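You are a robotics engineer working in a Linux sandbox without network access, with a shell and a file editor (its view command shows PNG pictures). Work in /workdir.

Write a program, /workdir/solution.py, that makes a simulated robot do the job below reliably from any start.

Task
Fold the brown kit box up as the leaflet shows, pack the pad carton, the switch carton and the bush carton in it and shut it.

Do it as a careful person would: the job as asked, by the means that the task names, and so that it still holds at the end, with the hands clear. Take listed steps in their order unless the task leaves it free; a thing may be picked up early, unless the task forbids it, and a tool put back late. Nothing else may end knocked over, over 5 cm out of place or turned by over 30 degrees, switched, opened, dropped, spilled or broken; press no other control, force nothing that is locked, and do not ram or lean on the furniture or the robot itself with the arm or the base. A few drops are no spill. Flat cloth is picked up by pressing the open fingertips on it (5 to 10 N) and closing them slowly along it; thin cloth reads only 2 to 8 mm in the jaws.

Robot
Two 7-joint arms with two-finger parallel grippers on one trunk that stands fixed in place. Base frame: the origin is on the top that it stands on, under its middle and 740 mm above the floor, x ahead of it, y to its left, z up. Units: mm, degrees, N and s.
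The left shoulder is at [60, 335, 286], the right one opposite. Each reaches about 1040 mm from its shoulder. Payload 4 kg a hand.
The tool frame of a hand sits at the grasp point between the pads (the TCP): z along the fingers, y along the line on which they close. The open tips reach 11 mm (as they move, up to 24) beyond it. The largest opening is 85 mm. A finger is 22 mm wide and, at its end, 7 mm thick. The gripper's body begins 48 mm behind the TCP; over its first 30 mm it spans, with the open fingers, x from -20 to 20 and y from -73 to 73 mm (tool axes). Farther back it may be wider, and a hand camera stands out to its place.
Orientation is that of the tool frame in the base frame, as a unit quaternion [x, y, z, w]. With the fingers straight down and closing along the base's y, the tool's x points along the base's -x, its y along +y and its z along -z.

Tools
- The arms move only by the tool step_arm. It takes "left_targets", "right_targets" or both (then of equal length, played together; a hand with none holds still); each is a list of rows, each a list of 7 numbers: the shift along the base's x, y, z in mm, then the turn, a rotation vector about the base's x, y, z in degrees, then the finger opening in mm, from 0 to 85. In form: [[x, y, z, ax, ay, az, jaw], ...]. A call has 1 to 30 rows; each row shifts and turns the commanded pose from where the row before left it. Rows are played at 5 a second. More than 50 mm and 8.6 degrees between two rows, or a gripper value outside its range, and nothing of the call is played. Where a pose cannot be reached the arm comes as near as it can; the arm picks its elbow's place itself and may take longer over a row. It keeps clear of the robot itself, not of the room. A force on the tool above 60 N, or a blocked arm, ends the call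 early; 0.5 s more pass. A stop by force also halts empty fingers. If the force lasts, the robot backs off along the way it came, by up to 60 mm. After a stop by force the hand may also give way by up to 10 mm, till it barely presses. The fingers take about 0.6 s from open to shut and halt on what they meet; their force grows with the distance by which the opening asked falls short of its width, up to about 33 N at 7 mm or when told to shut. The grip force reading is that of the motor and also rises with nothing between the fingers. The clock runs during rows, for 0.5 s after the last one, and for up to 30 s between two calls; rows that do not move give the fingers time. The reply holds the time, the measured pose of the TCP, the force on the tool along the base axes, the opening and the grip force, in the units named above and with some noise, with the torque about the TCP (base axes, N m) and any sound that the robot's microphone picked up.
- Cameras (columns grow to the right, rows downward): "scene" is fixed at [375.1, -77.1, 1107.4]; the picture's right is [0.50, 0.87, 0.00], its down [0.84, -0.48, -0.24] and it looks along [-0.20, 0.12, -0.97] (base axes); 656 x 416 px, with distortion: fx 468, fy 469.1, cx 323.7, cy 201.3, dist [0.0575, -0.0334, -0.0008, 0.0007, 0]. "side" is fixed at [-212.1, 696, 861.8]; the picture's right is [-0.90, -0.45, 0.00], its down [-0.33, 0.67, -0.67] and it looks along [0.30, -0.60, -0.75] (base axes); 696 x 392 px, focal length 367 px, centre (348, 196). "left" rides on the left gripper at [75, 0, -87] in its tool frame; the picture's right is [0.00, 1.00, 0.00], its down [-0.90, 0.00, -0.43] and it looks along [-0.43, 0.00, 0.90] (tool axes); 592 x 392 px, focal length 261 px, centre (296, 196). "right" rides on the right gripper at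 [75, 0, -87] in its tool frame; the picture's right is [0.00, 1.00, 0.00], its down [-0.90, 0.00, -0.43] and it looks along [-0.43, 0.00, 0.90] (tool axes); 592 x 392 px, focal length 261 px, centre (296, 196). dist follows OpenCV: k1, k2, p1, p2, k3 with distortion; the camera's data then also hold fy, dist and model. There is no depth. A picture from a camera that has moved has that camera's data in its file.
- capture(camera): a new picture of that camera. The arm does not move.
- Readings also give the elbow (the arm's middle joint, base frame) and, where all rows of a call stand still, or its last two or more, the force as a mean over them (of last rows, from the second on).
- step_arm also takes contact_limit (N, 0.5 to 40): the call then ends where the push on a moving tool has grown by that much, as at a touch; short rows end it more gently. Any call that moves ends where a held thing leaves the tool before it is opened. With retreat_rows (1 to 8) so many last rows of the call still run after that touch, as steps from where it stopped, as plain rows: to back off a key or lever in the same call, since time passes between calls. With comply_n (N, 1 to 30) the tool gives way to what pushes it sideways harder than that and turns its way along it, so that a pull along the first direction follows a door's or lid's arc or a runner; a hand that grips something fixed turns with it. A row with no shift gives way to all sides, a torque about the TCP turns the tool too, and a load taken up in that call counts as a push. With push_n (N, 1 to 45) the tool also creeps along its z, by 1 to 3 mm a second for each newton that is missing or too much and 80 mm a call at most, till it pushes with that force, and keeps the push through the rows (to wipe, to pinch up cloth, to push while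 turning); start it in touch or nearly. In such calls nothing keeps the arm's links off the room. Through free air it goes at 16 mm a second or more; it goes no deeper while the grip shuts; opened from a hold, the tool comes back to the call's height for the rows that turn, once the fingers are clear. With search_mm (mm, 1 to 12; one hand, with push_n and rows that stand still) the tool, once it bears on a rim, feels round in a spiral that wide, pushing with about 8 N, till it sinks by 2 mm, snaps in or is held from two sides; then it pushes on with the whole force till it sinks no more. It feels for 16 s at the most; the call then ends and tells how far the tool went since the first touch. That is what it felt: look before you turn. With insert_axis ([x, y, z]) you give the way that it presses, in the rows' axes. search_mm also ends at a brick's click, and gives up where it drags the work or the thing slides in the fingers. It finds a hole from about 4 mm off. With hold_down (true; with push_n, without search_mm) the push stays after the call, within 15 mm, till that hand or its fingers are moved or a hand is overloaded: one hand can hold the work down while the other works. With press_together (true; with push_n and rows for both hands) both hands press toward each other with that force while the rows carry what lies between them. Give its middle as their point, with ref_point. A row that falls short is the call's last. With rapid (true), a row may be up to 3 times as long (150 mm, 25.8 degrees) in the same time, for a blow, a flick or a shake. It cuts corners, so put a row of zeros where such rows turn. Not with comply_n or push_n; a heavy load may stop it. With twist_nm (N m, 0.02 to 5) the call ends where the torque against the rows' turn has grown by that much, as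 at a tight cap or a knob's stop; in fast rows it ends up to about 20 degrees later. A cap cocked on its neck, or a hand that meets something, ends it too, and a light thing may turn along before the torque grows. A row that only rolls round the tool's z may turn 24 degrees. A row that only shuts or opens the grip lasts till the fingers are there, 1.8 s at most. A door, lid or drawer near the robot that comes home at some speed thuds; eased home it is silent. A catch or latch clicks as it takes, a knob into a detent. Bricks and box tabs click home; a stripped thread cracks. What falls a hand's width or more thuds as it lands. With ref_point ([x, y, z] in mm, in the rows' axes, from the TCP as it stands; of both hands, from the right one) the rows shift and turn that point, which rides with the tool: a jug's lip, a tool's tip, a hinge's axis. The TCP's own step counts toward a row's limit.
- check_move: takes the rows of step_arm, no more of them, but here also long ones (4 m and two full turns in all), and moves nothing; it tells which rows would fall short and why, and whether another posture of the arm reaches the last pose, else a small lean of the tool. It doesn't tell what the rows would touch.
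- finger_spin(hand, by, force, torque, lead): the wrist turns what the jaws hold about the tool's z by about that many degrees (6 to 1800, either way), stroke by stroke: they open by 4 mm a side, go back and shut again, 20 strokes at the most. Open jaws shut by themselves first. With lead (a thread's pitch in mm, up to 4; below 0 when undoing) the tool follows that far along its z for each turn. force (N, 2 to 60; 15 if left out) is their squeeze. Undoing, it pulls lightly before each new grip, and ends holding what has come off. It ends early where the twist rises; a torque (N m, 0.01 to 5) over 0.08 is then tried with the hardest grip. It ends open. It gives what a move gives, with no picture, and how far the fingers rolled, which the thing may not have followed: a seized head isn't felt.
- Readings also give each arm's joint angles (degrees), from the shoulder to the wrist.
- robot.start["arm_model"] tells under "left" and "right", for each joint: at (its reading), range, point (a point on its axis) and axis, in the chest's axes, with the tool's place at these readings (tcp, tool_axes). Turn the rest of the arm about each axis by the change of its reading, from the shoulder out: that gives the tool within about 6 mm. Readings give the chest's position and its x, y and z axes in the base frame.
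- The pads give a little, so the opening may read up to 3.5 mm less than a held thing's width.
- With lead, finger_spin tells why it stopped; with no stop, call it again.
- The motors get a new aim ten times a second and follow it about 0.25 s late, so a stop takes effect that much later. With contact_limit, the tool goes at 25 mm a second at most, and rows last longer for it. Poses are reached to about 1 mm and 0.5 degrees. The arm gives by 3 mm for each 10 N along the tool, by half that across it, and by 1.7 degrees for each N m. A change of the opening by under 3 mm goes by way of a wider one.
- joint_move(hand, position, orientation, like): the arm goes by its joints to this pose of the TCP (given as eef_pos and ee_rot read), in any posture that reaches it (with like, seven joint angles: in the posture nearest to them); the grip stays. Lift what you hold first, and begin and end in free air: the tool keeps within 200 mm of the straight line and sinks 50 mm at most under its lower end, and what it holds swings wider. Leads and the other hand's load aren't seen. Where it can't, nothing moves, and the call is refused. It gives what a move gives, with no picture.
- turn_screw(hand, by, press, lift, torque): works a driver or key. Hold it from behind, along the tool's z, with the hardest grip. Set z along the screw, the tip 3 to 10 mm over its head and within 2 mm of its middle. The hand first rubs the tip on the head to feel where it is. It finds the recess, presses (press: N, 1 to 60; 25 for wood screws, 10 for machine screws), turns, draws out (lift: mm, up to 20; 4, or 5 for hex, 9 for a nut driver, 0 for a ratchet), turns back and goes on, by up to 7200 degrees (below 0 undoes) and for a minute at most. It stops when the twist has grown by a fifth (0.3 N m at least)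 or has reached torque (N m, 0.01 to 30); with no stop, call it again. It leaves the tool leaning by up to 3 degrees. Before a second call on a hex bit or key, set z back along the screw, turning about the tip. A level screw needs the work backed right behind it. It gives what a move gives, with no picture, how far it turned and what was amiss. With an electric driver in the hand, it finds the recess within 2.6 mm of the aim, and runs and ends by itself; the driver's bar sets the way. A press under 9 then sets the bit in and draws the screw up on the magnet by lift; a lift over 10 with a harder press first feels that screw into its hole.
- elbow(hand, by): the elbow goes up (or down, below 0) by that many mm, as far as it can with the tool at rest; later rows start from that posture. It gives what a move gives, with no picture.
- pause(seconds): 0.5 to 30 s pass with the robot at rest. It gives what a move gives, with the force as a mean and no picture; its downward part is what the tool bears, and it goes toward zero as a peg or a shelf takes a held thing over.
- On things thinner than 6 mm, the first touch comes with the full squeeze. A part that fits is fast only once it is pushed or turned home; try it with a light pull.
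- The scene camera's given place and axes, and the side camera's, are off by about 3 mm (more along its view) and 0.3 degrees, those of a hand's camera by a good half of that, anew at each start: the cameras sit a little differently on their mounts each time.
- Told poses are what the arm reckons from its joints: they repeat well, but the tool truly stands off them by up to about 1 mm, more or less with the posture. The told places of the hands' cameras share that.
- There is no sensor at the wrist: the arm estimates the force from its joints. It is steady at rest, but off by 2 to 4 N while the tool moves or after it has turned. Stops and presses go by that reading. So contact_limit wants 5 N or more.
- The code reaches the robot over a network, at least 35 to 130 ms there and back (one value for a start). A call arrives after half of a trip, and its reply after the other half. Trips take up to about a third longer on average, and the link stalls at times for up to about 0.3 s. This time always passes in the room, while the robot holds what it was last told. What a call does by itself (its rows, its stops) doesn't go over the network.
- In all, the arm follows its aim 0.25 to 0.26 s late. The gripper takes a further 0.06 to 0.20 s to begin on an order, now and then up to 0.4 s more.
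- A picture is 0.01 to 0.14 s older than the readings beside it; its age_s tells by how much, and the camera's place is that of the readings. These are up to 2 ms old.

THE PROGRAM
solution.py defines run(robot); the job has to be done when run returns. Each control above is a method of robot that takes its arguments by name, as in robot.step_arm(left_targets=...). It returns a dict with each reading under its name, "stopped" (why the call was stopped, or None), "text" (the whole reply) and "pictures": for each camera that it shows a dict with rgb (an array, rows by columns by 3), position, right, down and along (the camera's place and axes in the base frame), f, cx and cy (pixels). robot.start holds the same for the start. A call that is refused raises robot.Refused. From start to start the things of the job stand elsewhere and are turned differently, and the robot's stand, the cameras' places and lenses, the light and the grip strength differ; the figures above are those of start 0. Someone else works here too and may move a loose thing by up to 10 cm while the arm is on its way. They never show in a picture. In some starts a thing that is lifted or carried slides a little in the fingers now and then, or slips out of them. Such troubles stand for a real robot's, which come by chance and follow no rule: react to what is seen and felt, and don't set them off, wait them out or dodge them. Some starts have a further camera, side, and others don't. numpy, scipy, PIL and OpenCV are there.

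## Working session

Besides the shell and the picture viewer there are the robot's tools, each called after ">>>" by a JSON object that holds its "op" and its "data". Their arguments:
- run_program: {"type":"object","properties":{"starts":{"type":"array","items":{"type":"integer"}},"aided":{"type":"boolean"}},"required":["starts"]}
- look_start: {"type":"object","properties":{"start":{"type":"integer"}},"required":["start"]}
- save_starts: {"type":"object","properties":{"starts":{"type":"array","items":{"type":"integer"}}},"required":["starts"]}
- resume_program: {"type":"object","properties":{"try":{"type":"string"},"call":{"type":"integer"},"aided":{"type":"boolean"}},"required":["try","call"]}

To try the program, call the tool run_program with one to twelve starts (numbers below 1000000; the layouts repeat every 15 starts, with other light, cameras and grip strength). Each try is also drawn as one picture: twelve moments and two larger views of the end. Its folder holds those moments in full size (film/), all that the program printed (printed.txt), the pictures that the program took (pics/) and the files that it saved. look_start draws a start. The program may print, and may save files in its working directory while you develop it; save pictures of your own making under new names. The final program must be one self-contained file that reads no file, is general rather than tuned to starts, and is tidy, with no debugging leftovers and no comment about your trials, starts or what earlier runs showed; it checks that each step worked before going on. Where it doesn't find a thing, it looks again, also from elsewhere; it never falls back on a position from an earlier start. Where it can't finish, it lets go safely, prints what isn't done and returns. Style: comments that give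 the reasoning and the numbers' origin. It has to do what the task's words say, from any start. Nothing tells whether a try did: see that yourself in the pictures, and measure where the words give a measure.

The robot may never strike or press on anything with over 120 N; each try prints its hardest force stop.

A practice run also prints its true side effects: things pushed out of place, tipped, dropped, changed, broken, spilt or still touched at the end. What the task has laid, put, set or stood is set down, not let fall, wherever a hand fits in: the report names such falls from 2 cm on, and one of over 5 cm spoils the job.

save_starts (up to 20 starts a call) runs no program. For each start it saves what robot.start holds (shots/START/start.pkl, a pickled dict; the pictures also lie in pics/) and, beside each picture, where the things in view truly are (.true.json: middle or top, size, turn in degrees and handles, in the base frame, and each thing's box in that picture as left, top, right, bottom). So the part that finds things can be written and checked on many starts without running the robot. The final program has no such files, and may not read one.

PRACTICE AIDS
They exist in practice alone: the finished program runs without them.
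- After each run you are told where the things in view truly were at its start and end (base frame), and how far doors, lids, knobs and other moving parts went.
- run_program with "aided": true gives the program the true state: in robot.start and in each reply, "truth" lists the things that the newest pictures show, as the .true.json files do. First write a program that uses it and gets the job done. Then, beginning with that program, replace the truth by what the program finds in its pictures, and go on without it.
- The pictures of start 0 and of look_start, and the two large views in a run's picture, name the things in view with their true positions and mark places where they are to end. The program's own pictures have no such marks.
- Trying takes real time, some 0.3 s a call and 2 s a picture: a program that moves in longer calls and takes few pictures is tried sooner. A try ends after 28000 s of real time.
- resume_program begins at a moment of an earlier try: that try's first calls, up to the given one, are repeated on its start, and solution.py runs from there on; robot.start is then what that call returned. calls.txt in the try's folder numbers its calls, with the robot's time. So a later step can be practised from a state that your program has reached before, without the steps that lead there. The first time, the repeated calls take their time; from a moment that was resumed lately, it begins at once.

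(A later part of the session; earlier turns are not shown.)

```bash
cd /workdir && cat src/p6_work.py
```

```text
# ---------------------------------------------------------------- the handwork

class Hands(Eyes):
    """Brings the hands to their work, and the work to the hands. Poses are in the box frame."""

    holding = None  # the hand that presses the box down, the panel, which of HOLDS, and how hard

    def go(self, hand, path, **options):
        path = [self.box.pose(pose) for pose in path]
        trace = self.room.rehearse(hand, self.joints(hand), [self.told[hand]] + path)[0]
        gaps = self.room.clearance(hand, trace, np.full(len(trace), path[-1].jaw), [self.balls(OTHER[hand])], -60)
        if gaps.min() < min(0, gaps[0] - 2):
            raise Unreachable("the %s arm would touch something" % hand)
        if not self.play(hand, path, **options):
            raise Trouble("the %s hand was stopped" % hand)

    def give(self, hand, force):
        """How far beyond a pose the hand must be told to go to push with a force there."""
        turn = rz(self.box.yaw)
        return turn.T @ compliance(hand, self.joints(hand)) @ turn @ force

    def here(self, hand):
        told = self.told[hand]
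        return Pose(self.box.from_base(self.measured(hand).p), rz(-self.box.yaw) @ told.R, told.jaw)

    def insist(self, hand, pose):
        """Make up for what the arm has given way at a pose. Returns that shift."""
        short = pose.p - self.here(hand).p
        short *= min(1, 8 / max(norm(short), 1e-6))
        self.go(hand, [shifted(pose, short)])
        return short

    def still_there(self, place, *hands):
        self.see_box(*hands)
        if shift_between(place, self.box) > 25:
            raise Trouble("the box isn't where it was")

    def engage(self, job, newtons=32):
        """Set one hand to hold the box (32 N hold it against some 20 N) and bring the other
        to the start of a job."""
        place, best = self.box, None
        for plan in plans(self.room, job, place, {hand: self.joints(hand) for hand in HANDS})[:12]:
            hand, other, hold = plan.hand, OTHER[plan.hand], HOLDS[job.hold][plan.hold]
            holder, merit = self.room.rehearse(other, plan.hold_q, [place.pose(pose) for pose in hold])
            merit = min(merit, self.room.rehearse(
                hand, plan.q, [place.pose(pose) for pose in job.paths[plan.way]],
                [(arm_balls(other, holder[-1], 0.0), RADII)])[1])
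            if merit > (best[0] if best else 0):
                best = merit, plan, holder
            if merit > 0.7 * plan.merit:
                break
        if best is None:
            raise Unreachable("the arms can't reach the work")
        _, plan, holder = best
        hand, other, hold = plan.hand, OTHER[plan.hand], HOLDS[job.hold][plan.hold]
        self.note("plan", plan, best[0])  # dev
        self.withdraw(hand)
        if self.holding != (other, job.hold, plan.hold, newtons) or np.abs(holder[-1] - self.joints(other)).max() > 20:
            self.withdraw(other)
            self.make_way(hand, holder[[0, -1]])
            self.travel(other, place.pose(hold[0]), plan.hold_q, self.things())
            self.still_there(place, *HANDS)
            if job.hold != "front":
                give = self.give(other, -newtons * Z)  # an arm far off its aim counts as blocked
                self.go(other, [shifted(hold[1], 3 * Z)], mm=20)
                self.holding = other, job.hold, plan.hold, newtons
                self.go(other, [shifted(hold[1], give * min(1, 27 / norm(give)) - Z)], mm=7, rest=1)
        self.travel(hand, self.box.pose(job.paths[plan.way][0]), plan.q, self.things())
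        self.still_there(self.box, *HANDS)
        return hand, job.ways[plan.way], plan.hold

    def arrange(self, stages, elsewhere):
        """Have the box lie where a step of the first of some stages can be done, with no carton
        in the way. Returns that step."""
        for _ in range(6):
            self.see_box(*HANDS)
            jobs, angles = [], dict(self.angles)
            for stage in stages:
                jobs.append([step.job(angles, step.name, step.top) for step in stage])
                for step in stage:
                    angles.update(step.result)
            merits = [suits(self.room, job, self.box, {}, moved=False) for job in jobs[0]]
            k = int(np.argmax(merits))
            if merits[k] > 0.12 and not elsewhere:
                low = hand_balls(*jobs[0][k].stack)[..., 9:11, :].reshape(-1, 3)
                if jobs[0][k].hold:
                    self.clear_away(self.box.to_base(low[low[:, 2] < 45]), 22, [self.box])
                return stages[0][k]
            self.move_box(jobs, elsewhere)
            elsewhere = False
        raise Trouble("the box doesn't get to where the arms reach it")

    def move_box(self, jobs, elsewhere):
        """Slide the box to a better place: by a side if one stands up, else by friction."""
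        grips, dots = carry_job(self.angles), card_dots(self.angles)[::2]

        def toll(place):
            return (0.3 * len(self.in_the_way(place.to_base(dots), 35)) + ramp(footing(self.room, place), 45, -15)
                    + 20 * (elsewhere and shift_between(self.box, place) < 30)
                    + 20 * bool(grips and suits(self.room, grips, place, {}, moved=False) < 0.35))

        routes = Routes(self.room, self.angles, self.box, bool(grips))
        goal = good_place(self.room, jobs if grips else jobs[:1], routes, bool(grips), toll)
        self.note("move", goal, routes.length(goal))  # dev
        for hand in HANDS:
            self.withdraw(hand)
        for _ in range(5):
            route = routes.to(goal)
            self.clear_away(np.vstack([place.to_base(dots) for place in route]), 20, route)
            self.carry(route, grips.ways) if grips else self.drag(route)
            if shift_between(self.box, goal) < 10:
                return
            routes = Routes(self.room, self.angles, self.box, bool(grips))
            if np.isinf(routes.length(goal)):
                return

    def reach_along(self, route, poses):
        """Bring a hand over one of some poses with which it can go far along the box's route."""
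        place = self.box
        for count in sorted({len(route), len(route) * 2 // 3 + 1, len(route) // 3 + 1, 1})[::-1]:
            part = route[:count]
            paths = [[place.pose(shifted(pose, 65 * Z))] + [p.pose(pose) for p in [place] + part]
                     for pose in poses]
            try:
                hand, k = self.alone(paths)
            except Unreachable:
                continue
            self.still_there(place, hand)
            return hand, poses[k], part
        raise Trouble("no arm reaches the box to move it")

    def carry(self, route, grips):
        hand, grip, route = self.reach_along(route, grips)
        self.go(hand, [grip], mm=20)
        self.go(hand, [grip._replace(jaw=0)], jaw=85, rest=3)
        start = self.measured(hand)
        if self.holds(hand, CARD):
            self.play(hand, [place.pose(grip._replace(jaw=0)) for place in route], mm=14, laden=True)
            end = self.measured(hand)
            yaw = self.box.yaw + turn_between(start.R, end.R)[2]
            self.box = Place(*(end.p - rz(yaw) @ grip.p)[:2], wrap(yaw))
        self.let_go(hand, grip.jaw)
        self.see_box(hand)

    def drag(self, route):
        # The pads grip card better than the bench does. The blank's weight is centred at y = 65.
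        presses = [pressing((0, y, CARD), azimuth, tilt, flip) for y in (65, 40, 90, 10)
                   for tilt, flip in ((20, 1), (20, -1), (40, 1)) for azimuth in range(0, 360, 30)]
        hand, press, route = self.reach_along(route, presses)
        press = shifted(press, self.give(hand, -8 * Z) - Z)
        self.go(hand, [shifted(press, 10 * Z), press], mm=15)
        self.play(hand, [place.pose(press) for place in route], mm=8)
        self.withdraw(hand)
        self.box = route[-1]
        self.see_box(hand, spread=60)

    def in_the_way(self, points, gap):
        return [name for name, carton in self.cartons.items()
                if len(points) and cdist(carton_dots(carton)[:, :2], points[:, :2]).min() < gap]

    def dots_around(self, name):
        """Dots on the box and on all cartons but one."""
        cartons = {**self.cartons, **self.packed_cartons()}
        return np.vstack([self.box.to_base(card_dots(self.angles))]
                         + [carton_dots(carton) for other, carton in cartons.items() if other != name])

    def clear_away(self, points, gap, places):
        """Put the cartons aside that lie near some points, clear of the box at some places."""
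        self.see_cartons()
        for _ in range(6):
            near = self.in_the_way(points, gap)
            for name in near:
                try:
                    self.put_aside(name, places)
                    break
                except Unreachable:  # one of the others may hem it in
                    if name == near[-1]:
                        raise Trouble("the %s carton can't be put aside" % name)
            if not near:
                return

    def put_aside(self, name, places):
        carton = self.cartons[name]
        radius = np.hypot(*carton.size[:2]) / 2
        needed = np.vstack([place.to_base(card_dots(self.angles)[::3]) for place in [self.box] + places])
        spots = self.room.places(25, [0]) * [1, 1, 0]
        reaches = np.array([norm((spots - SHOULDER * MIRROR[hand])[:, :2]) for hand in HANDS]).min(0)
        slack = np.min([self.room.inside(spots) - radius - 10, self.room.gaps(spots + 70 * Z) - 80,
                        cdist(spots[:, :2], needed[:, :2]).min(1) - radius - 40,
                        cdist(spots[:, :2], self.dots_around(name)[:, :2]).min(1) - radius - 28,
                        reaches - 200, 680 - reaches], 0)
        home = places[-1].to_base(0 * Z)
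        free = self.room.gaps(np.linspace(spots, home, 12) + 70 * Z).min(0)
        cost = (norm(spots[:, :2] - carton.place[:2]) + 2 * norm(spots - home)
                - 8 * np.minimum(slack, 30) - 4 * np.minimum(free, 100))
        chosen = []
        for spot in spots[slack > 0][np.argsort(cost[slack > 0])]:
            if all(norm(spot - other) > 70 for other in chosen):
                chosen.append(spot)
        for spot in chosen[:10]:
            try:
                return self.move_carton(name, [
                    Carton(Place(*spot[:2], carton.place.yaw + turn), carton.size, 0)
                    for turn in (0, 45, -45, 90, -90, 135, -135, 180)])
            except Unreachable:
                continue
        raise Unreachable("there is no spot for the %s carton" % name)

    def move_carton(self, name, goals):
        """Pick a carton up and set it down at one of some goals."""
        seen = self.cartons[name]
        paths, ends = carton_paths(self.room, seen, goals, self.dots_around(name))
        hand, k = self.alone(paths)
        (over, at, *way, to), goal = paths[k], ends[k]
        self.note("carton", name, hand, goal)  # dev
        self.see_carton(name, hand)
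        now = self.cartons[name]
        turn = wrap(2 * (now.place.yaw - seen.place.yaw)) / 2
        if now.size != seen.size or abs(turn) > 10 or norm(np.subtract(now.place, seen.place)[:2]) > 15:
            raise Trouble("the %s carton isn't where it was" % name)
        at = now.place._replace(yaw=turn).pose(shifted(at, -seen.place.to_base(0 * Z)))
        self.play(hand, [shifted(at, 40 * Z)._replace(jaw=over.jaw)], mm=20)
        if not self.play(hand, [at._replace(jaw=over.jaw)], contact_limit=8):
            raise Trouble("the fingers don't get down beside the %s carton" % name)
        grip = max(0, at.jaw - 10)  # the full squeeze takes 7 mm
        self.play(hand, [at._replace(jaw=grip)], jaw=85, rest=3)
        arrived = self.holds(hand, at.jaw) and self.play(
            hand, [pose._replace(jaw=grip) for pose in [shifted(at, 10 * Z)] + way], mm=25, degrees=8, laden=True)
        if self.holds(hand, at.jaw):
            # Down till it stands, at the goal or wherever the way was cut short.
            self.play(hand, [shifted(self.told[hand], (to.p[2] - 3 - self.told[hand].p[2]) * Z)],
                      laden=True, contact_limit=6)
        arrived = arrived and self.holds(hand, at.jaw) and self.measured(hand).p[2] < to.p[2] + 12
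        self.resync(hand)
        self.let_go(hand, at.jaw + 7)
        if not arrived:
            self.find_carton(name)
            raise Trouble("the %s carton didn't get to its place" % name)
        self.cartons[name] = goal
        self.see_carton(name, hand)


class Packer(Hands):
    """The leaflet's steps."""

    def lift_edge(self, hand, way, name, length):
        """Raise a flat panel by friction: the fingers stand on the bench, press on its edge
        towards the crease with 14 N, and carry the edge along its arc against the crease's
        200 N mm. Returns once the edge stays clear of the bench."""
        crease = way.crease
        for newtons in (14, 14, 17, 17):
            if self.angles.get(name, 0) > 9:
                return
            self.go(hand, [way.at(length + 8, 4)], mm=25)
            bias = self.force(hand)
            self.go(hand, [way.at(length + 8, -3.5), way.at(length - 2, -3.5)], mm=5)
            for _ in range(3):
                give = self.give(hand, -newtons * crease.out - 2 * Z) - crease.out
                self.go(hand, [shifted(self.here(hand), give)], rest=1)
                if (self.force(hand) - bias) @ rz(self.box.yaw) @ crease.out > 0.8 * newtons:
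                    break
            self.note("pre", hand)  # dev
            hinge = shifted(self.here(hand), -(length + 1) * crease.out)
            self.go(hand, [shifted(hinge, length * crease.ray(a) + self.give(
                hand, 200 / length * crease.ray(a + 90) - newtons * crease.ray(a)))
                for a in np.linspace(0, 50, 7)[1:]], mm=30)
            self.go(hand, [way.at(length + 14, 45), way.at(length + 14, 60)], mm=15)
            self.gauge({name: 20}, np.arange(0, 40, 2))
        if self.angles[name] <= 9:
            raise Trouble("the %s doesn't come up from the bench" % name)

    def fold(self, step):
        name, length, rest = step.name, PANELS[step.name].length, step.result[step.name]
        hand, way, _ = self.engage(fold_job(self.angles, name, step.top))
        self.lift_edge(hand, way, name, length)
        start = min(self.angles[name], 20)
        self.go(hand, [way.at(length + 12, 40), way.against((0, 0), start, length, gap=12)], mm=20)
        over = [way.against((0, 0), a, length) for a in np.linspace(start, step.top, 15)]
        self.go(hand, over, mm=15)
        self.insist(hand, over[-1])
        self.wait(SET_TIME)
        self.note("top", hand)  # dev
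        self.angles.update(step.result)
        self.go(hand, [way.against((0, 0), a, length, gap=5) for a in np.linspace(step.top, rest - 8, 8)[1:]], mm=20)
        self.withdraw(hand)
        self.check(step)

    def fold_ear(self, step):
        name, now = step.name, self.angles[step.name]
        hand, way, _ = self.engage(ear_job(self.angles, name, step.top), 22)
        self.go(hand, [way.at(now, 14)], mm=20)
        self.go(hand, [way.at(a) for a in np.linspace(now, step.top, 12)], mm=20)
        self.wait(SET_TIME)
        self.note("top", hand)  # dev
        self.angles.update(step.result)
        self.go(hand, [way.at(a) for a in (120, 100, 75, 60)] + way.nudge() * ("front" in name), mm=18)
        self.withdraw(hand)
        self.check(step)

    def check(self, step):
        rest = step.result[step.name]
        self.gauge({step.name: rest}, np.arange(-40 if "ear" in step.name else 0, rest + 20, 2))
        if self.angles[step.name] < rest - 9:
            raise Trouble("the %s has sprung back to %d degrees" % (step.name, self.angles[step.name]))

    def roll_over(self, step):
        hand, way, _ = self.engage(roll_job(self.angles, step.name, step.top))
        path, end, out = roll_path(way), 18 * np.sign(way.lean), way.crease.out
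        if self.angles.get("front wall", 0) < 20:
            edge = Pusher(Crease("wall top", {}), way.along, way.lean, way.flip)
            self.lift_edge(hand, edge, "inner wall", 60.9 if way.along else 57.9)  # on a tab, or between them
            self.go(hand, [way.at(124, 4, along=end)], mm=20)
        else:
            self.go(hand, [way.at(85, 85, along=end), way.at(85, 45, along=end)], mm=20)
            path = path[6:]
        self.angles.update(zip(FRONT, (50, 25, 75)))  # where it springs back to unless it latches
        self.go(hand, path, mm=9)
        self.note("over", hand)  # dev
        # The trailing flank draws the inner wall back against the ears with 14 N, to which both
        # arms and the fingers (4 mm) give way. Then the upper finger presses the wall top down.
        pull = (self.give(hand, 14 * out) + self.give(OTHER[hand], 14 * out)) @ out + 4 - 7
        self.go(hand, [way.at(-17, 28, -1, end), way.at(-6, 22, -1, end), way.at(pull - 3, 15, -1, end),
                       way.at(pull, 8, -1, end)], mm=5)
        self.note("pull", hand)  # dev
        self.go(hand, [way.at(pull, 64 - 92 * abs(sin(way.lean)), -1, end), way.astride(pull, 64, 0)], mm=6, jaw=10)
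        clicks = self.clicks
        for twist, newtons in ((12, 34), (8, 40), (16, 40)):
            self.go(hand, [way.astride(pull, 64, twist)])
            self.go(hand, [way.astride(pull, 58, twist),
                           shifted(way.astride(pull, 53, twist), self.give(hand, -newtons * Z))], mm=4, rest=2)
            self.note("press", hand)  # dev
            if self.clicks >= clicks + 2:
                self.angles.update(step.result)
                break
        self.go(hand, [way.astride(-8, 66, twist), way.astride(-25, 72, 0)])
        self.withdraw(hand)
        if self.clicks == clicks:
            raise Trouble("the tabs haven't clicked home")
        self.angles.update(step.result)
        self.see_box(*HANDS)

    def raise_back(self, step):
        """The lid is first carried up by its flap. That holds it straight, so that the back
        wall's crease is the one to yield; it then stays the softer of the two."""
        hand, way, _ = self.engage(raise_job(self.angles, step.name, step.top))
        start = self.angles.get("back wall", 0)
        if start < 15:
            self.go(hand, [way.round_flap(start, 95, 50)], mm=20)
            self.go(hand, [way.round_flap(start, 95, 0)], rest=2)
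            up = [way.round_flap(a, 95 + a / 4, 0) for a in range(18, 73, 6)]
            self.go(hand, up, mm=25)
            self.wait(SET_TIME)
            self.go(hand, up[:0:-1], mm=30)
            self.go(hand, [way.round_flap(24, 101, 50)], rest=2)
            self.go(hand, [way.round_flap(24, 101, 50, 60)], mm=20)
            self.gauge({"back wall": 24}, np.arange(0, 50))
            start = self.angles["back wall"]
            if start < 15:
                raise Trouble("the lid has sunk back")
        self.go(hand, [shifted(way.behind(start, 30), 85 * Z), way.behind(start, 30)], mm=25, degrees=8, jaw=30)
        self.go(hand, [way.behind(a) for a in np.linspace(start, step.top + 9, 12)], mm=25)
        self.wait(SET_TIME)
        self.note("top", hand)  # dev
        self.go(hand, [way.behind(a, 8) for a in np.linspace(95, 28, 10)]
                + [way.behind(28, 35), shifted(way.behind(28, 35), 80 * Z)], mm=25)
        self.gauge(step.result, np.arange(0, 70))
        if self.angles["back wall"] < 28:
            raise Trouble("the back wall hasn't come up")

    def pack(self, step):
        name = step.name
        for hand in HANDS:
            self.withdraw(hand)
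        self.see_box(*HANDS)
        self.see_cartons()
        for again in (False, True):
            slot = self.box.to_base((SLOTS[name], 3, 0))
            try:
                self.move_carton(name, [Carton(Place(*slot[:2], self.box.yaw + turn), self.cartons[name].size, CARD)
                                        for turn in (90, -90)])
                break
            except Unreachable:
                if again:
                    raise
                self.put_aside(name, [self.box])  # where it can be taken another way
        carton = self.cartons[name]
        corners = self.box.from_base(carton.place.to_base(oblong(*carton.size[:2])))
        if (np.abs(corners[:, :2]) > (84, 66)).any():  # the wings and the flap need the rest
            raise Trouble("the %s carton doesn't lie clear inside the box" % name)
        del self.cartons[name]
        self.packed[name] = carton._replace(place=Place(*corners.mean(0)[:2], carton.place.yaw - self.box.yaw))

    def shut(self, step):
        rear, way, k = self.engage(shut_job(self.angles, step.name, step.top))
        front, tucker, start = OTHER[rear], TUCKERS[k], lid_slope(self.angles)

        def on_flap(lid, flap, gap=0):
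            slope = 90 - lid
            return tucker.at(*((-173.4, 52.9) + link(163, slope) + link(27, slope - flap)
                               + link(CARD / 2 + gap, slope - flap + 90)))

        # The front hand keeps the box from sliding till the lid is past the upright.
        self.go(front, [tucker.at(20, 30), tucker.at(2, 30)], mm=20)
        self.go(rear, [way.behind(start, 30)] + way.swing(start), mm=20)
        self.go(front, [tucker.at(55, 30)], mm=20)
        self.go(rear, [way.on_lid(45, 100), way.on_lid(55, 76)], mm=8)
        self.note("wings", rear)  # dev
        self.go(rear, [way.on_lid(55, 72, 85), way.on_lid(66, 70, 85), way.on_lid(66, 83, 85)], mm=8)
        self.note("stop", rear)  # dev
        # At 97 degrees the flap's edge just clears the front wall.
        self.go(front, [tucker.at(50, 110), on_flap(66, 58, 10)], mm=20)
        self.go(front, [on_flap(66, flap) for flap in np.linspace(60, 109, 7)])
        short = self.insist(front, on_flap(66, 109))
        self.note("flap", front)  # dev
        self.go(rear, [way.on_lid(71, 81, 85)], mm=4)
        self.go(front, [shifted(on_flap(lid, 109), short) for lid in (70, 74, 77.5)], mm=6)
        self.note("down", front)  # dev
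        self.go(rear, [way.on_lid(79, 78, 85)], mm=4)
        self.note("in", rear)  # dev
        self.go(front, [shifted(on_flap(77.5, 109), -25 * Y)], mm=6)
        self.go(rear, [way.on_lid(step.top + 1.5, 76, 85)], mm=4)
        self.wait(SET_TIME)
        self.note("shut", rear)  # dev
        self.go(rear, [shifted(way.on_lid(90, 70, 85), 10 * Z), shifted(way.on_lid(90, 60, 85), 90 * Z)], mm=15)
        self.go(front, [tucker.at(40, 130)], mm=20)
        self.angles.update(step.result)
        self.gauge({"lid": 91}, np.arange(40, 97))
        if self.angles["lid"] < 87:
            raise Trouble("the lid stands open")

    def work(self):
        """Go through the stages. A step that fails is begun again from a fresh look."""
        doers = {fold_job: self.fold, ear_job: self.fold_ear, roll_job: self.roll_over,
                 raise_job: self.raise_back, pack_job: self.pack, shut_job: self.shut}
        failures, elsewhere = 0, False
        while self.stages:
            try:
                step = self.arrange(self.stages, elsewhere)
                self.note("step", step.name)  # dev
                doers[step.job](step)
            except Trouble as why:
                failures, elsewhere = failures + 1, isinstance(why, Unreachable)
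                if failures > 6:
                    raise
                print("Trying again, as %s." % why)
                self.note("retry", why)  # dev
                self.hands_off()
                continue
            failures, elsewhere = 0, False
            self.room.barred = {hand: [] for hand in HANDS}
            self.stages[0].remove(step)
            self.stages = [stage for stage in self.stages if stage]
```

```bash
cd /workdir && cat src/p4b_plan.py src/p5b_eyes.py
```

```text
# ---------------------------------------------------------------- planning

Plan = namedtuple("Plan", "merit hand way q hold hold_q")


def plans(room, job, place, now=None, enough=1.0, cache=None):
    """Ways to share a job out between the arms with the box at a place, the best first.
    Of equally good ones, those that move the joints least from where they are now are liked."""
    def effort(hand, q):
        return 0 * q[..., 0] if now is None else swing(q, now[hand]) / 700

    found, cache = [], {} if cache is None else cache
    for hand in HANDS:
        other = OTHER[hand]
        work = room.options(hand, place.pose(job.stack))
        work = work._replace(merit=np.minimum(work.merit, job.merit[work.path]))
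        if not (work.merit > 0).any():
            continue
        if job.hold is None:
            found.append((work.merit.max(), Plan(work.merit.max(), hand, *[None] * 4)))
            continue
        if (other, job.hold) not in cache:
            holds = room.options(other, place.pose(HOLD_STACKS[job.hold]))
            backed = (room.inside(place.to_base(HOLD_STACKS[job.hold].p[1, holds.path])) - 15) / 25
            holds = holds._replace(merit=np.minimum(holds.merit, backed))
            cache[other, job.hold] = holds, arm_balls(other, holds.q[-1], 0.0)
        holds, hold_balls = cache[other, job.hold]
        hold_merit = np.minimum(holds.merit, job.hold_merit[holds.path])
        cost = effort(hand, work.q[0]) + 0.15 * work.path / len(job.ways)
        best = 0.0
        for k in np.argsort(cost - work.merit)[:12]:
            usable = np.nonzero(hold_merit > max(best - 0.2, 0))[0]
            if not len(usable) or work.merit[k] < best - 0.2 or (now is None and best >= enough):
                break
            balls = arm_balls(hand, work.q[:, k], job.stack.jaw[:, work.path[k]])
            gap = (to_balls(hold_balls[usable], balls.reshape(-1, 3), np.tile(RADII, len(balls)))
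                   - RADII).min(1)
            merit = np.minimum(np.minimum(hold_merit[usable], work.merit[k]), (gap - 8) / 34)
            liking = merit - cost[k] - effort(other, holds.q[1, usable])
            i = usable[liking.argmax()]
            best = max(best, merit[liking.argmax()])
            found.append((liking.max(), Plan(merit[liking.argmax()], hand, work.path[k], work.q[0, k],
                                             holds.path[i], holds.q[0, i])))
        if now is None and best >= enough:
            break
    return [plan for _, plan in sorted(found, key=lambda f: -f[0]) if plan.merit > 0]


def footing(room, place):
    """How well the bench bears the box's middle strip, on which the hands press and over which
    its weight lies."""
    return room.inside(place.to_base(oblong(120, 280))).min()


def suits(room, job, place, cache, moved=True):
    """The merit of a place for a job. Where the box already lies, a near thing will do."""
    card, gap = (job.card, 6) if moved else (job.raised, -3)
    if footing(room, place) < gap - (6 if job.hold in (None, "front") else 20):
        return 0.0
    if room.gaps(place.to_base(card)).min() < gap:
        return 0.0
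    return max([plan.merit for plan in plans(room, job, place, enough=0.6, cache=cache)], default=0.0)


def shift_between(a, b):
    """How far the box's corners go from one place to the other."""
    return np.hypot(b.x - a.x, b.y - a.y) + 2.2 * abs(wrap(b.yaw - a.yaw))


class Routes:
    """The shortest ways by which the box can slide from where it lies to all other places,
    turned or not. Flat card may lie under the robot's feet, and is soon drawn out from there."""

    def __init__(self, room, angles, start, turning):
        dots = card_dots(angles)[::4]
        places = np.vstack([start, room.places(20, start.yaw - room.bench.yaw + np.arange(0, 360, 10 if turning else 360))])
        leeway = norm(self.corner(places) - self.corner(start)) / 4  # none is asked of the start
        borne = room.inside(lay(oblong(120, 280), places)).min(1)
        kept = (borne >= np.minimum(-30, borne[0] + leeway - 3)) & (norm(places[:, :2]) < 850)
        places, points = places[kept], lay(dots, places[kept])
        gap = room.gaps(points, stand=dots[:, 2] > 8).min(1)
        kept = gap >= np.minimum(14, gap[0] + leeway[kept] - 3)
        self.places, toll = places[kept], 1 + (room.gaps(points[kept]) < 0).sum(1) / 3
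        self.tree = cKDTree(self.corner(self.places))
        steps = self.tree.sparse_distance_matrix(self.tree, 38, output_type="coo_matrix")
        self.cost, self.before = dijkstra(steps.multiply(toll).tocsr(), indices=0, return_predecessors=True)

    @staticmethod
    def corner(places):
        """Places as points whose distances tell how far the box's corners move."""
        x, y, yaw = np.transpose(places)
        return np.stack([x, y, 130 * cos(yaw), 130 * sin(yaw)], -1)

    def length(self, goal):
        off, k = self.tree.query(self.corner(goal))
        return self.cost[k] if off < 25 else np.inf

    def to(self, goal):
        """The places after the start up to a goal."""
        route, k = [goal], self.before[self.tree.query(self.corner(goal))[1]]
        while k > 0:
            route.append(Place(*self.places[k]))
            k = self.before[k]
        return route[::2][::-1]


def good_place(room, stages, routes, turning, toll):
    """The place for the box where most of the coming jobs can be done without moving it again.
    A sample of the bench is tried, the denser the nearer, and then the best ones' neighbours."""
    def worth(place):
        count, sure, cache = 0.0, 1.0, {}
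        for jobs in stages:
            merits = sorted((suits(room, job, place, cache) for job in jobs), reverse=True)
            effort.extend(merits)
            for ease in ramp(np.array(merits), 0.1, 0.6) ** 0.5:
                sure *= 0.75 + 0.25 * ease if count else ease ** 2  # a nudge may mend one lack
                count += sure * ease
            if sure < 0.45:
                break
        return count - routes.length(place) / 130 - toll(place) if count > 0.2 else -np.inf

    tried, effort = {}, []
    order = routes.cost * np.random.default_rng(0).random(len(routes.cost)) ** 0.4
    for k in np.argsort(order)[:np.isfinite(order).sum()]:
        tried[Place(*routes.places[k])] = worth(Place(*routes.places[k]))
        if np.count_nonzero(effort) > 250:
            break
    for step in (20, 14, 8):
        for best in sorted(tried, key=tried.get)[-2:]:
            for move in np.vstack([np.eye(3), -np.eye(3)]) * [step, step, 0.4 * step * turning]:
                place = Place(*(best + move).round(3))
                tried[place] = tried[place] if place in tried else worth(place)
    if not np.isfinite(max(tried.values())):
        raise Trouble("there is no place where the arms reach the box")
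    return max(tried, key=tried.get)


Carton = namedtuple("Carton", "place size z")  # size as it lies: length, width, height


def carton_dots(carton):
    length, width, height = carton.size
    dots = grid(np.linspace(-length / 2, length / 2, 9), np.linspace(-width / 2, width / 2, 7),
                [carton.z + height / 2, carton.z + height])
    return carton.place.to_base(dots)


def carton_grips(carton, others, spare):
    """The grips on a carton (its frame) for which the fingers, opened by so much more than
    its width, have room among other things. The upright ones come first."""
    found = {}
    for tilt, turn in itertools.product((0, 12, -12, 24, -24, 36, -36), (0, 180, 90, 270)):
        width = carton.size[1 if turn % 180 == 0 else 0]
        height = max(4, carton.size[2] - 24) + 11 * abs(sin(tilt))
        grip = tip_at(height * Z, rz(turn) @ ry(tilt) @ facing(-Z, X), width)
        p, axes, _ = carton.place.pose(shifted(grip, carton.z * Z))
        if width < 75 and (to_balls(hand_balls(p, axes, min(85, width + spare)), others, 0) - RADII[9:]).min() > -2:
            found[tilt, turn] = grip
    return found


def carton_route(room, carton, goal, dots):
    """Twelve points for a carton's underside, from over where it lies to over a goal: above the
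    bench, well away from the robot's stand, and no higher than the dots underneath demand."""
    a, b = (np.array([*c.place[:2], 0.0]) for c in (carton, goal))
    radius, t = np.hypot(*carton.size[:2]) / 2, np.linspace(0, 1, 12)[:, None]
    bends = grid(*[np.arange(-240, 241, 40)] * 2, [0])
    routes = a + (b - a) * t + 4 * t * (1 - t) * bends[:, None]
    below = cdist(routes.reshape(-1, 3)[:, :2], dots[:, :2]) < radius + 12 + norm(b - a) / 15
    routes[..., 2] = (below * dots[:, 2]).max(1).reshape(-1, 12) + 14
    gap = np.min([room.gaps(routes + z * Z) for z in (15, 70)], 0)[:, 1:-1]
    edge = room.inside(routes)[:, 1:-1].min(1)
    cost = (norm(bends) + 2 * np.maximum(0, 140 - gap).mean(1) + 3 * np.maximum(0, 70 - edge)
            + 5 * routes[..., 2].mean(1))
    cost[(gap.min(1) < radius + 5) | (edge < 20)] = np.inf
    return routes[cost.argmin()] if np.isfinite(cost.min()) else None


def carton_paths(room, carton, goals, dots):
    """Hand paths (base frame) that take a carton to one of some goals: over it, at it, along a
    route and at the goal. With each path goes its goal."""
    found, picks = [], carton_grips(carton, dots, 14)
    for goal in goals:
        route, puts = carton_route(room, carton, goal, dots), carton_grips(goal, dots, 6)
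        if route is None:
            continue
        t = np.linspace(0, 1, len(route))
        yaws = carton.place.yaw + wrap(goal.place.yaw - carton.place.yaw) * t
        # Close by its column an arm can only reach with the hand leaning outward.
        middle = route[len(route) // 2]
        lean_axis = unit(np.cross(Z, middle - SHOULDER * [1, np.sign(middle[1]), 1]))
        for key, lean in itertools.product(picks.keys() & puts.keys(), (0, 25)):
            grip, leans = picks[key], lean * np.minimum(1, 3 * np.minimum(t, 1 - t))
            turns = [about(lean_axis, a) @ rz(yaw) for a, yaw in zip(leans, yaws)]
            at, to = (c.place.pose(shifted(grip, c.z * Z)) for c in (carton, goal))
            way = [Pose(point + 45 * sin(a) * Z + turn @ grip.p, turn @ grip.R, grip.jaw)
                   for point, turn, a in zip(route, turns, leans)]
            over = shifted(at, 75 * Z)._replace(jaw=min(85, grip.jaw + 18))
            found.append((abs(key[0]) + lean + abs(yaws[-1] - yaws[0]) / 20, [over, at, *way, to], goal))
    found.sort(key=lambda f: f[0] + 2 * goals.index(f[2]))
    return [f[1] for f in found], [f[2] for f in found]


def best_arm(room, paths, now):
    """An arm for one of some paths (base frame; the earlier, the better liked): the hand, the
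    path's number and the postures along it. None if no arm can play any."""
    chances = []
    for hand in HANDS if paths else ():
        found = room.options(hand, stacked(paths))
        cost = swing(found.q[0], now[hand]) / 700 + 0.4 * found.path / len(paths)
        chances += [(merit - c, c, hand, k, q) for merit, c, k, q in zip(found.merit, cost, found.path, found.q[0])]
    best, liking = None, -np.inf
    for hope, cost, hand, k, q in sorted(chances, key=lambda chance: -chance[0])[:40]:
        if hope < liking + 0.05:
            break
        trace, merit = room.rehearse(hand, q, paths[k])
        if merit > 0.05 and merit - cost > liking:
            best, liking = (hand, k, trace), merit - cost
    return best


class Eyes(Arms):
    """Keeps track of the box, its creases and the cartons, and moves the arms among them."""

    def __init__(self, robot):
        super().__init__(robot)
        self.box, self.angles, self.cartons, self.packed = None, {}, {}, {}
        self.stages = [list(stage) for stage in STAGES]
        self.fixed = [camera for camera in robot.start["pictures"] if camera not in HANDS]
        self.pictures, self.pictured = {}, None

    def views(self, *cameras):
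        """What some cameras show; a picture serves till the robot next moves."""
        if self.pictured is not self.reply:
            self.pictures, self.pictured = {}, self.reply
        for camera in cameras:
            if camera not in self.pictures:
                picture = self.robot.capture(camera=camera)["pictures"][camera]
                self.pictures[camera] = View(picture, robot_balls(self.reply))
        return [self.pictures[camera] for camera in cameras]

    def look_round(self):
        """Pictures with the hands raised and rolled, which is safe before the room is known."""
        views = [View(picture, robot_balls(self.robot.start)) for picture in self.robot.start["pictures"].values()]
        ways = {hand: np.sign(self.joints(hand)[6]) * MIRROR[hand][1] for hand in HANDS}
        for rise in (130, 0):
            for hand in HANDS:
                p, axes, jaw = self.told[hand]
                self.play(hand, [Pose(p + rise * Z, axes, jaw), Pose(p + rise * Z, rz(90 * ways[hand]) @ axes, jaw)],
                          mm=40, degrees=8)
            views += self.views(*HANDS)
        return views + self.views(*self.fixed)

    def packed_cartons(self):
        return {name: carton._replace(place=Place(*self.box.to_base([*carton.place[:2], 0])[:2],
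                                                  self.box.yaw + carton.place.yaw))
                for name, carton in self.packed.items()}

    def things(self):
        dots = card_dots(self.angles, above=15)
        return [(self.box.to_base(dots), 4.0)] if len(dots) else []

    def holds(self, hand, width):
        return max(1, width - 5) < self.measured(hand).jaw < width + 5

    def withdraw(self, hand):
        if self.holding and self.holding[0] == hand:
            self.holding = None
            self.resync(hand)
        now = self.told[hand]
        if now.p[2] > 105:
            return
        # Straight up till the tips are over the walls, and then aside if there is need.
        clear = shifted(now, max(0, 86 - now.p[2]) * Z)
        paths = [[now, clear, shifted(now, (112 - now.p[2]) * Z + aside)]
                 for aside in [0 * X, *(30 * rz(np.arange(0, 360, 45)) @ X)]]
        ends = np.array([follow(hand, [self.joints(hand)], filled(path))[0][-1, 0] for path in paths])
        merit = self.room.merit(hand, ends[None], now.jaw, [self.balls(OTHER[hand])])
        self.play(hand, paths[np.argmax(np.minimum(merit, 0.3))][1:], mm=25)

    def let_go(self, hand, jaw):
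        self.play(hand, [self.told[hand]._replace(jaw=min(jaw, 85))], jaw=85, rest=3)
        self.withdraw(hand)

    def hands_off(self):
        for hand in sorted(HANDS, key=lambda hand: bool(self.holding) and self.holding[0] == hand):
            if self.measured(hand).jaw > self.told[hand].jaw + 2:
                self.let_go(hand, self.measured(hand).jaw + 15)
            self.withdraw(hand)

    def make_way(self, hand, avoid):
        """Take an arm out of the way of some postures of the other, by as little as will do."""
        self.withdraw(hand)
        now, jaw = self.joints(hand), self.told[hand].jaw
        aloft = np.array([[a, b, 0, c, 0, np.copysign(d, now[5]), now[6]] for a in range(-150, 151, 15)
                          for b in (-30, -10, 10) for c in (50, 80) for d in (40, 90)])
        q = np.vstack([now, aloft, (now + aloft) / 2])
        others = [(arm_balls(OTHER[hand], posture, 85.0), RADII) for posture in avoid]
        gap = self.room.clearance(hand, q, jaw, [self.balls(OTHER[hand])] + others + self.things(), 40)
        k = np.argmax(np.minimum(gap, 40) - 0.02 * np.abs(q - now).max(1))
        if k:
            self.travel(hand, Pose(*forward(hand, q[k])[2:], jaw), q[k], self.things())

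    def alone(self, paths):
        """Bring an arm to the start of one of some paths (base frame), with the other arm out
        of its way. Returns the hand and the path's number."""
        best = best_arm(self.room, paths, {hand: self.joints(hand) for hand in HANDS})
        if best is None:
            raise Unreachable("no arm reaches")
        hand, k, trace = best
        self.withdraw(hand)
        self.make_way(OTHER[hand], trace[::3])
        self.travel(hand, paths[k][0], trace[0], self.things())
        return hand, k
```

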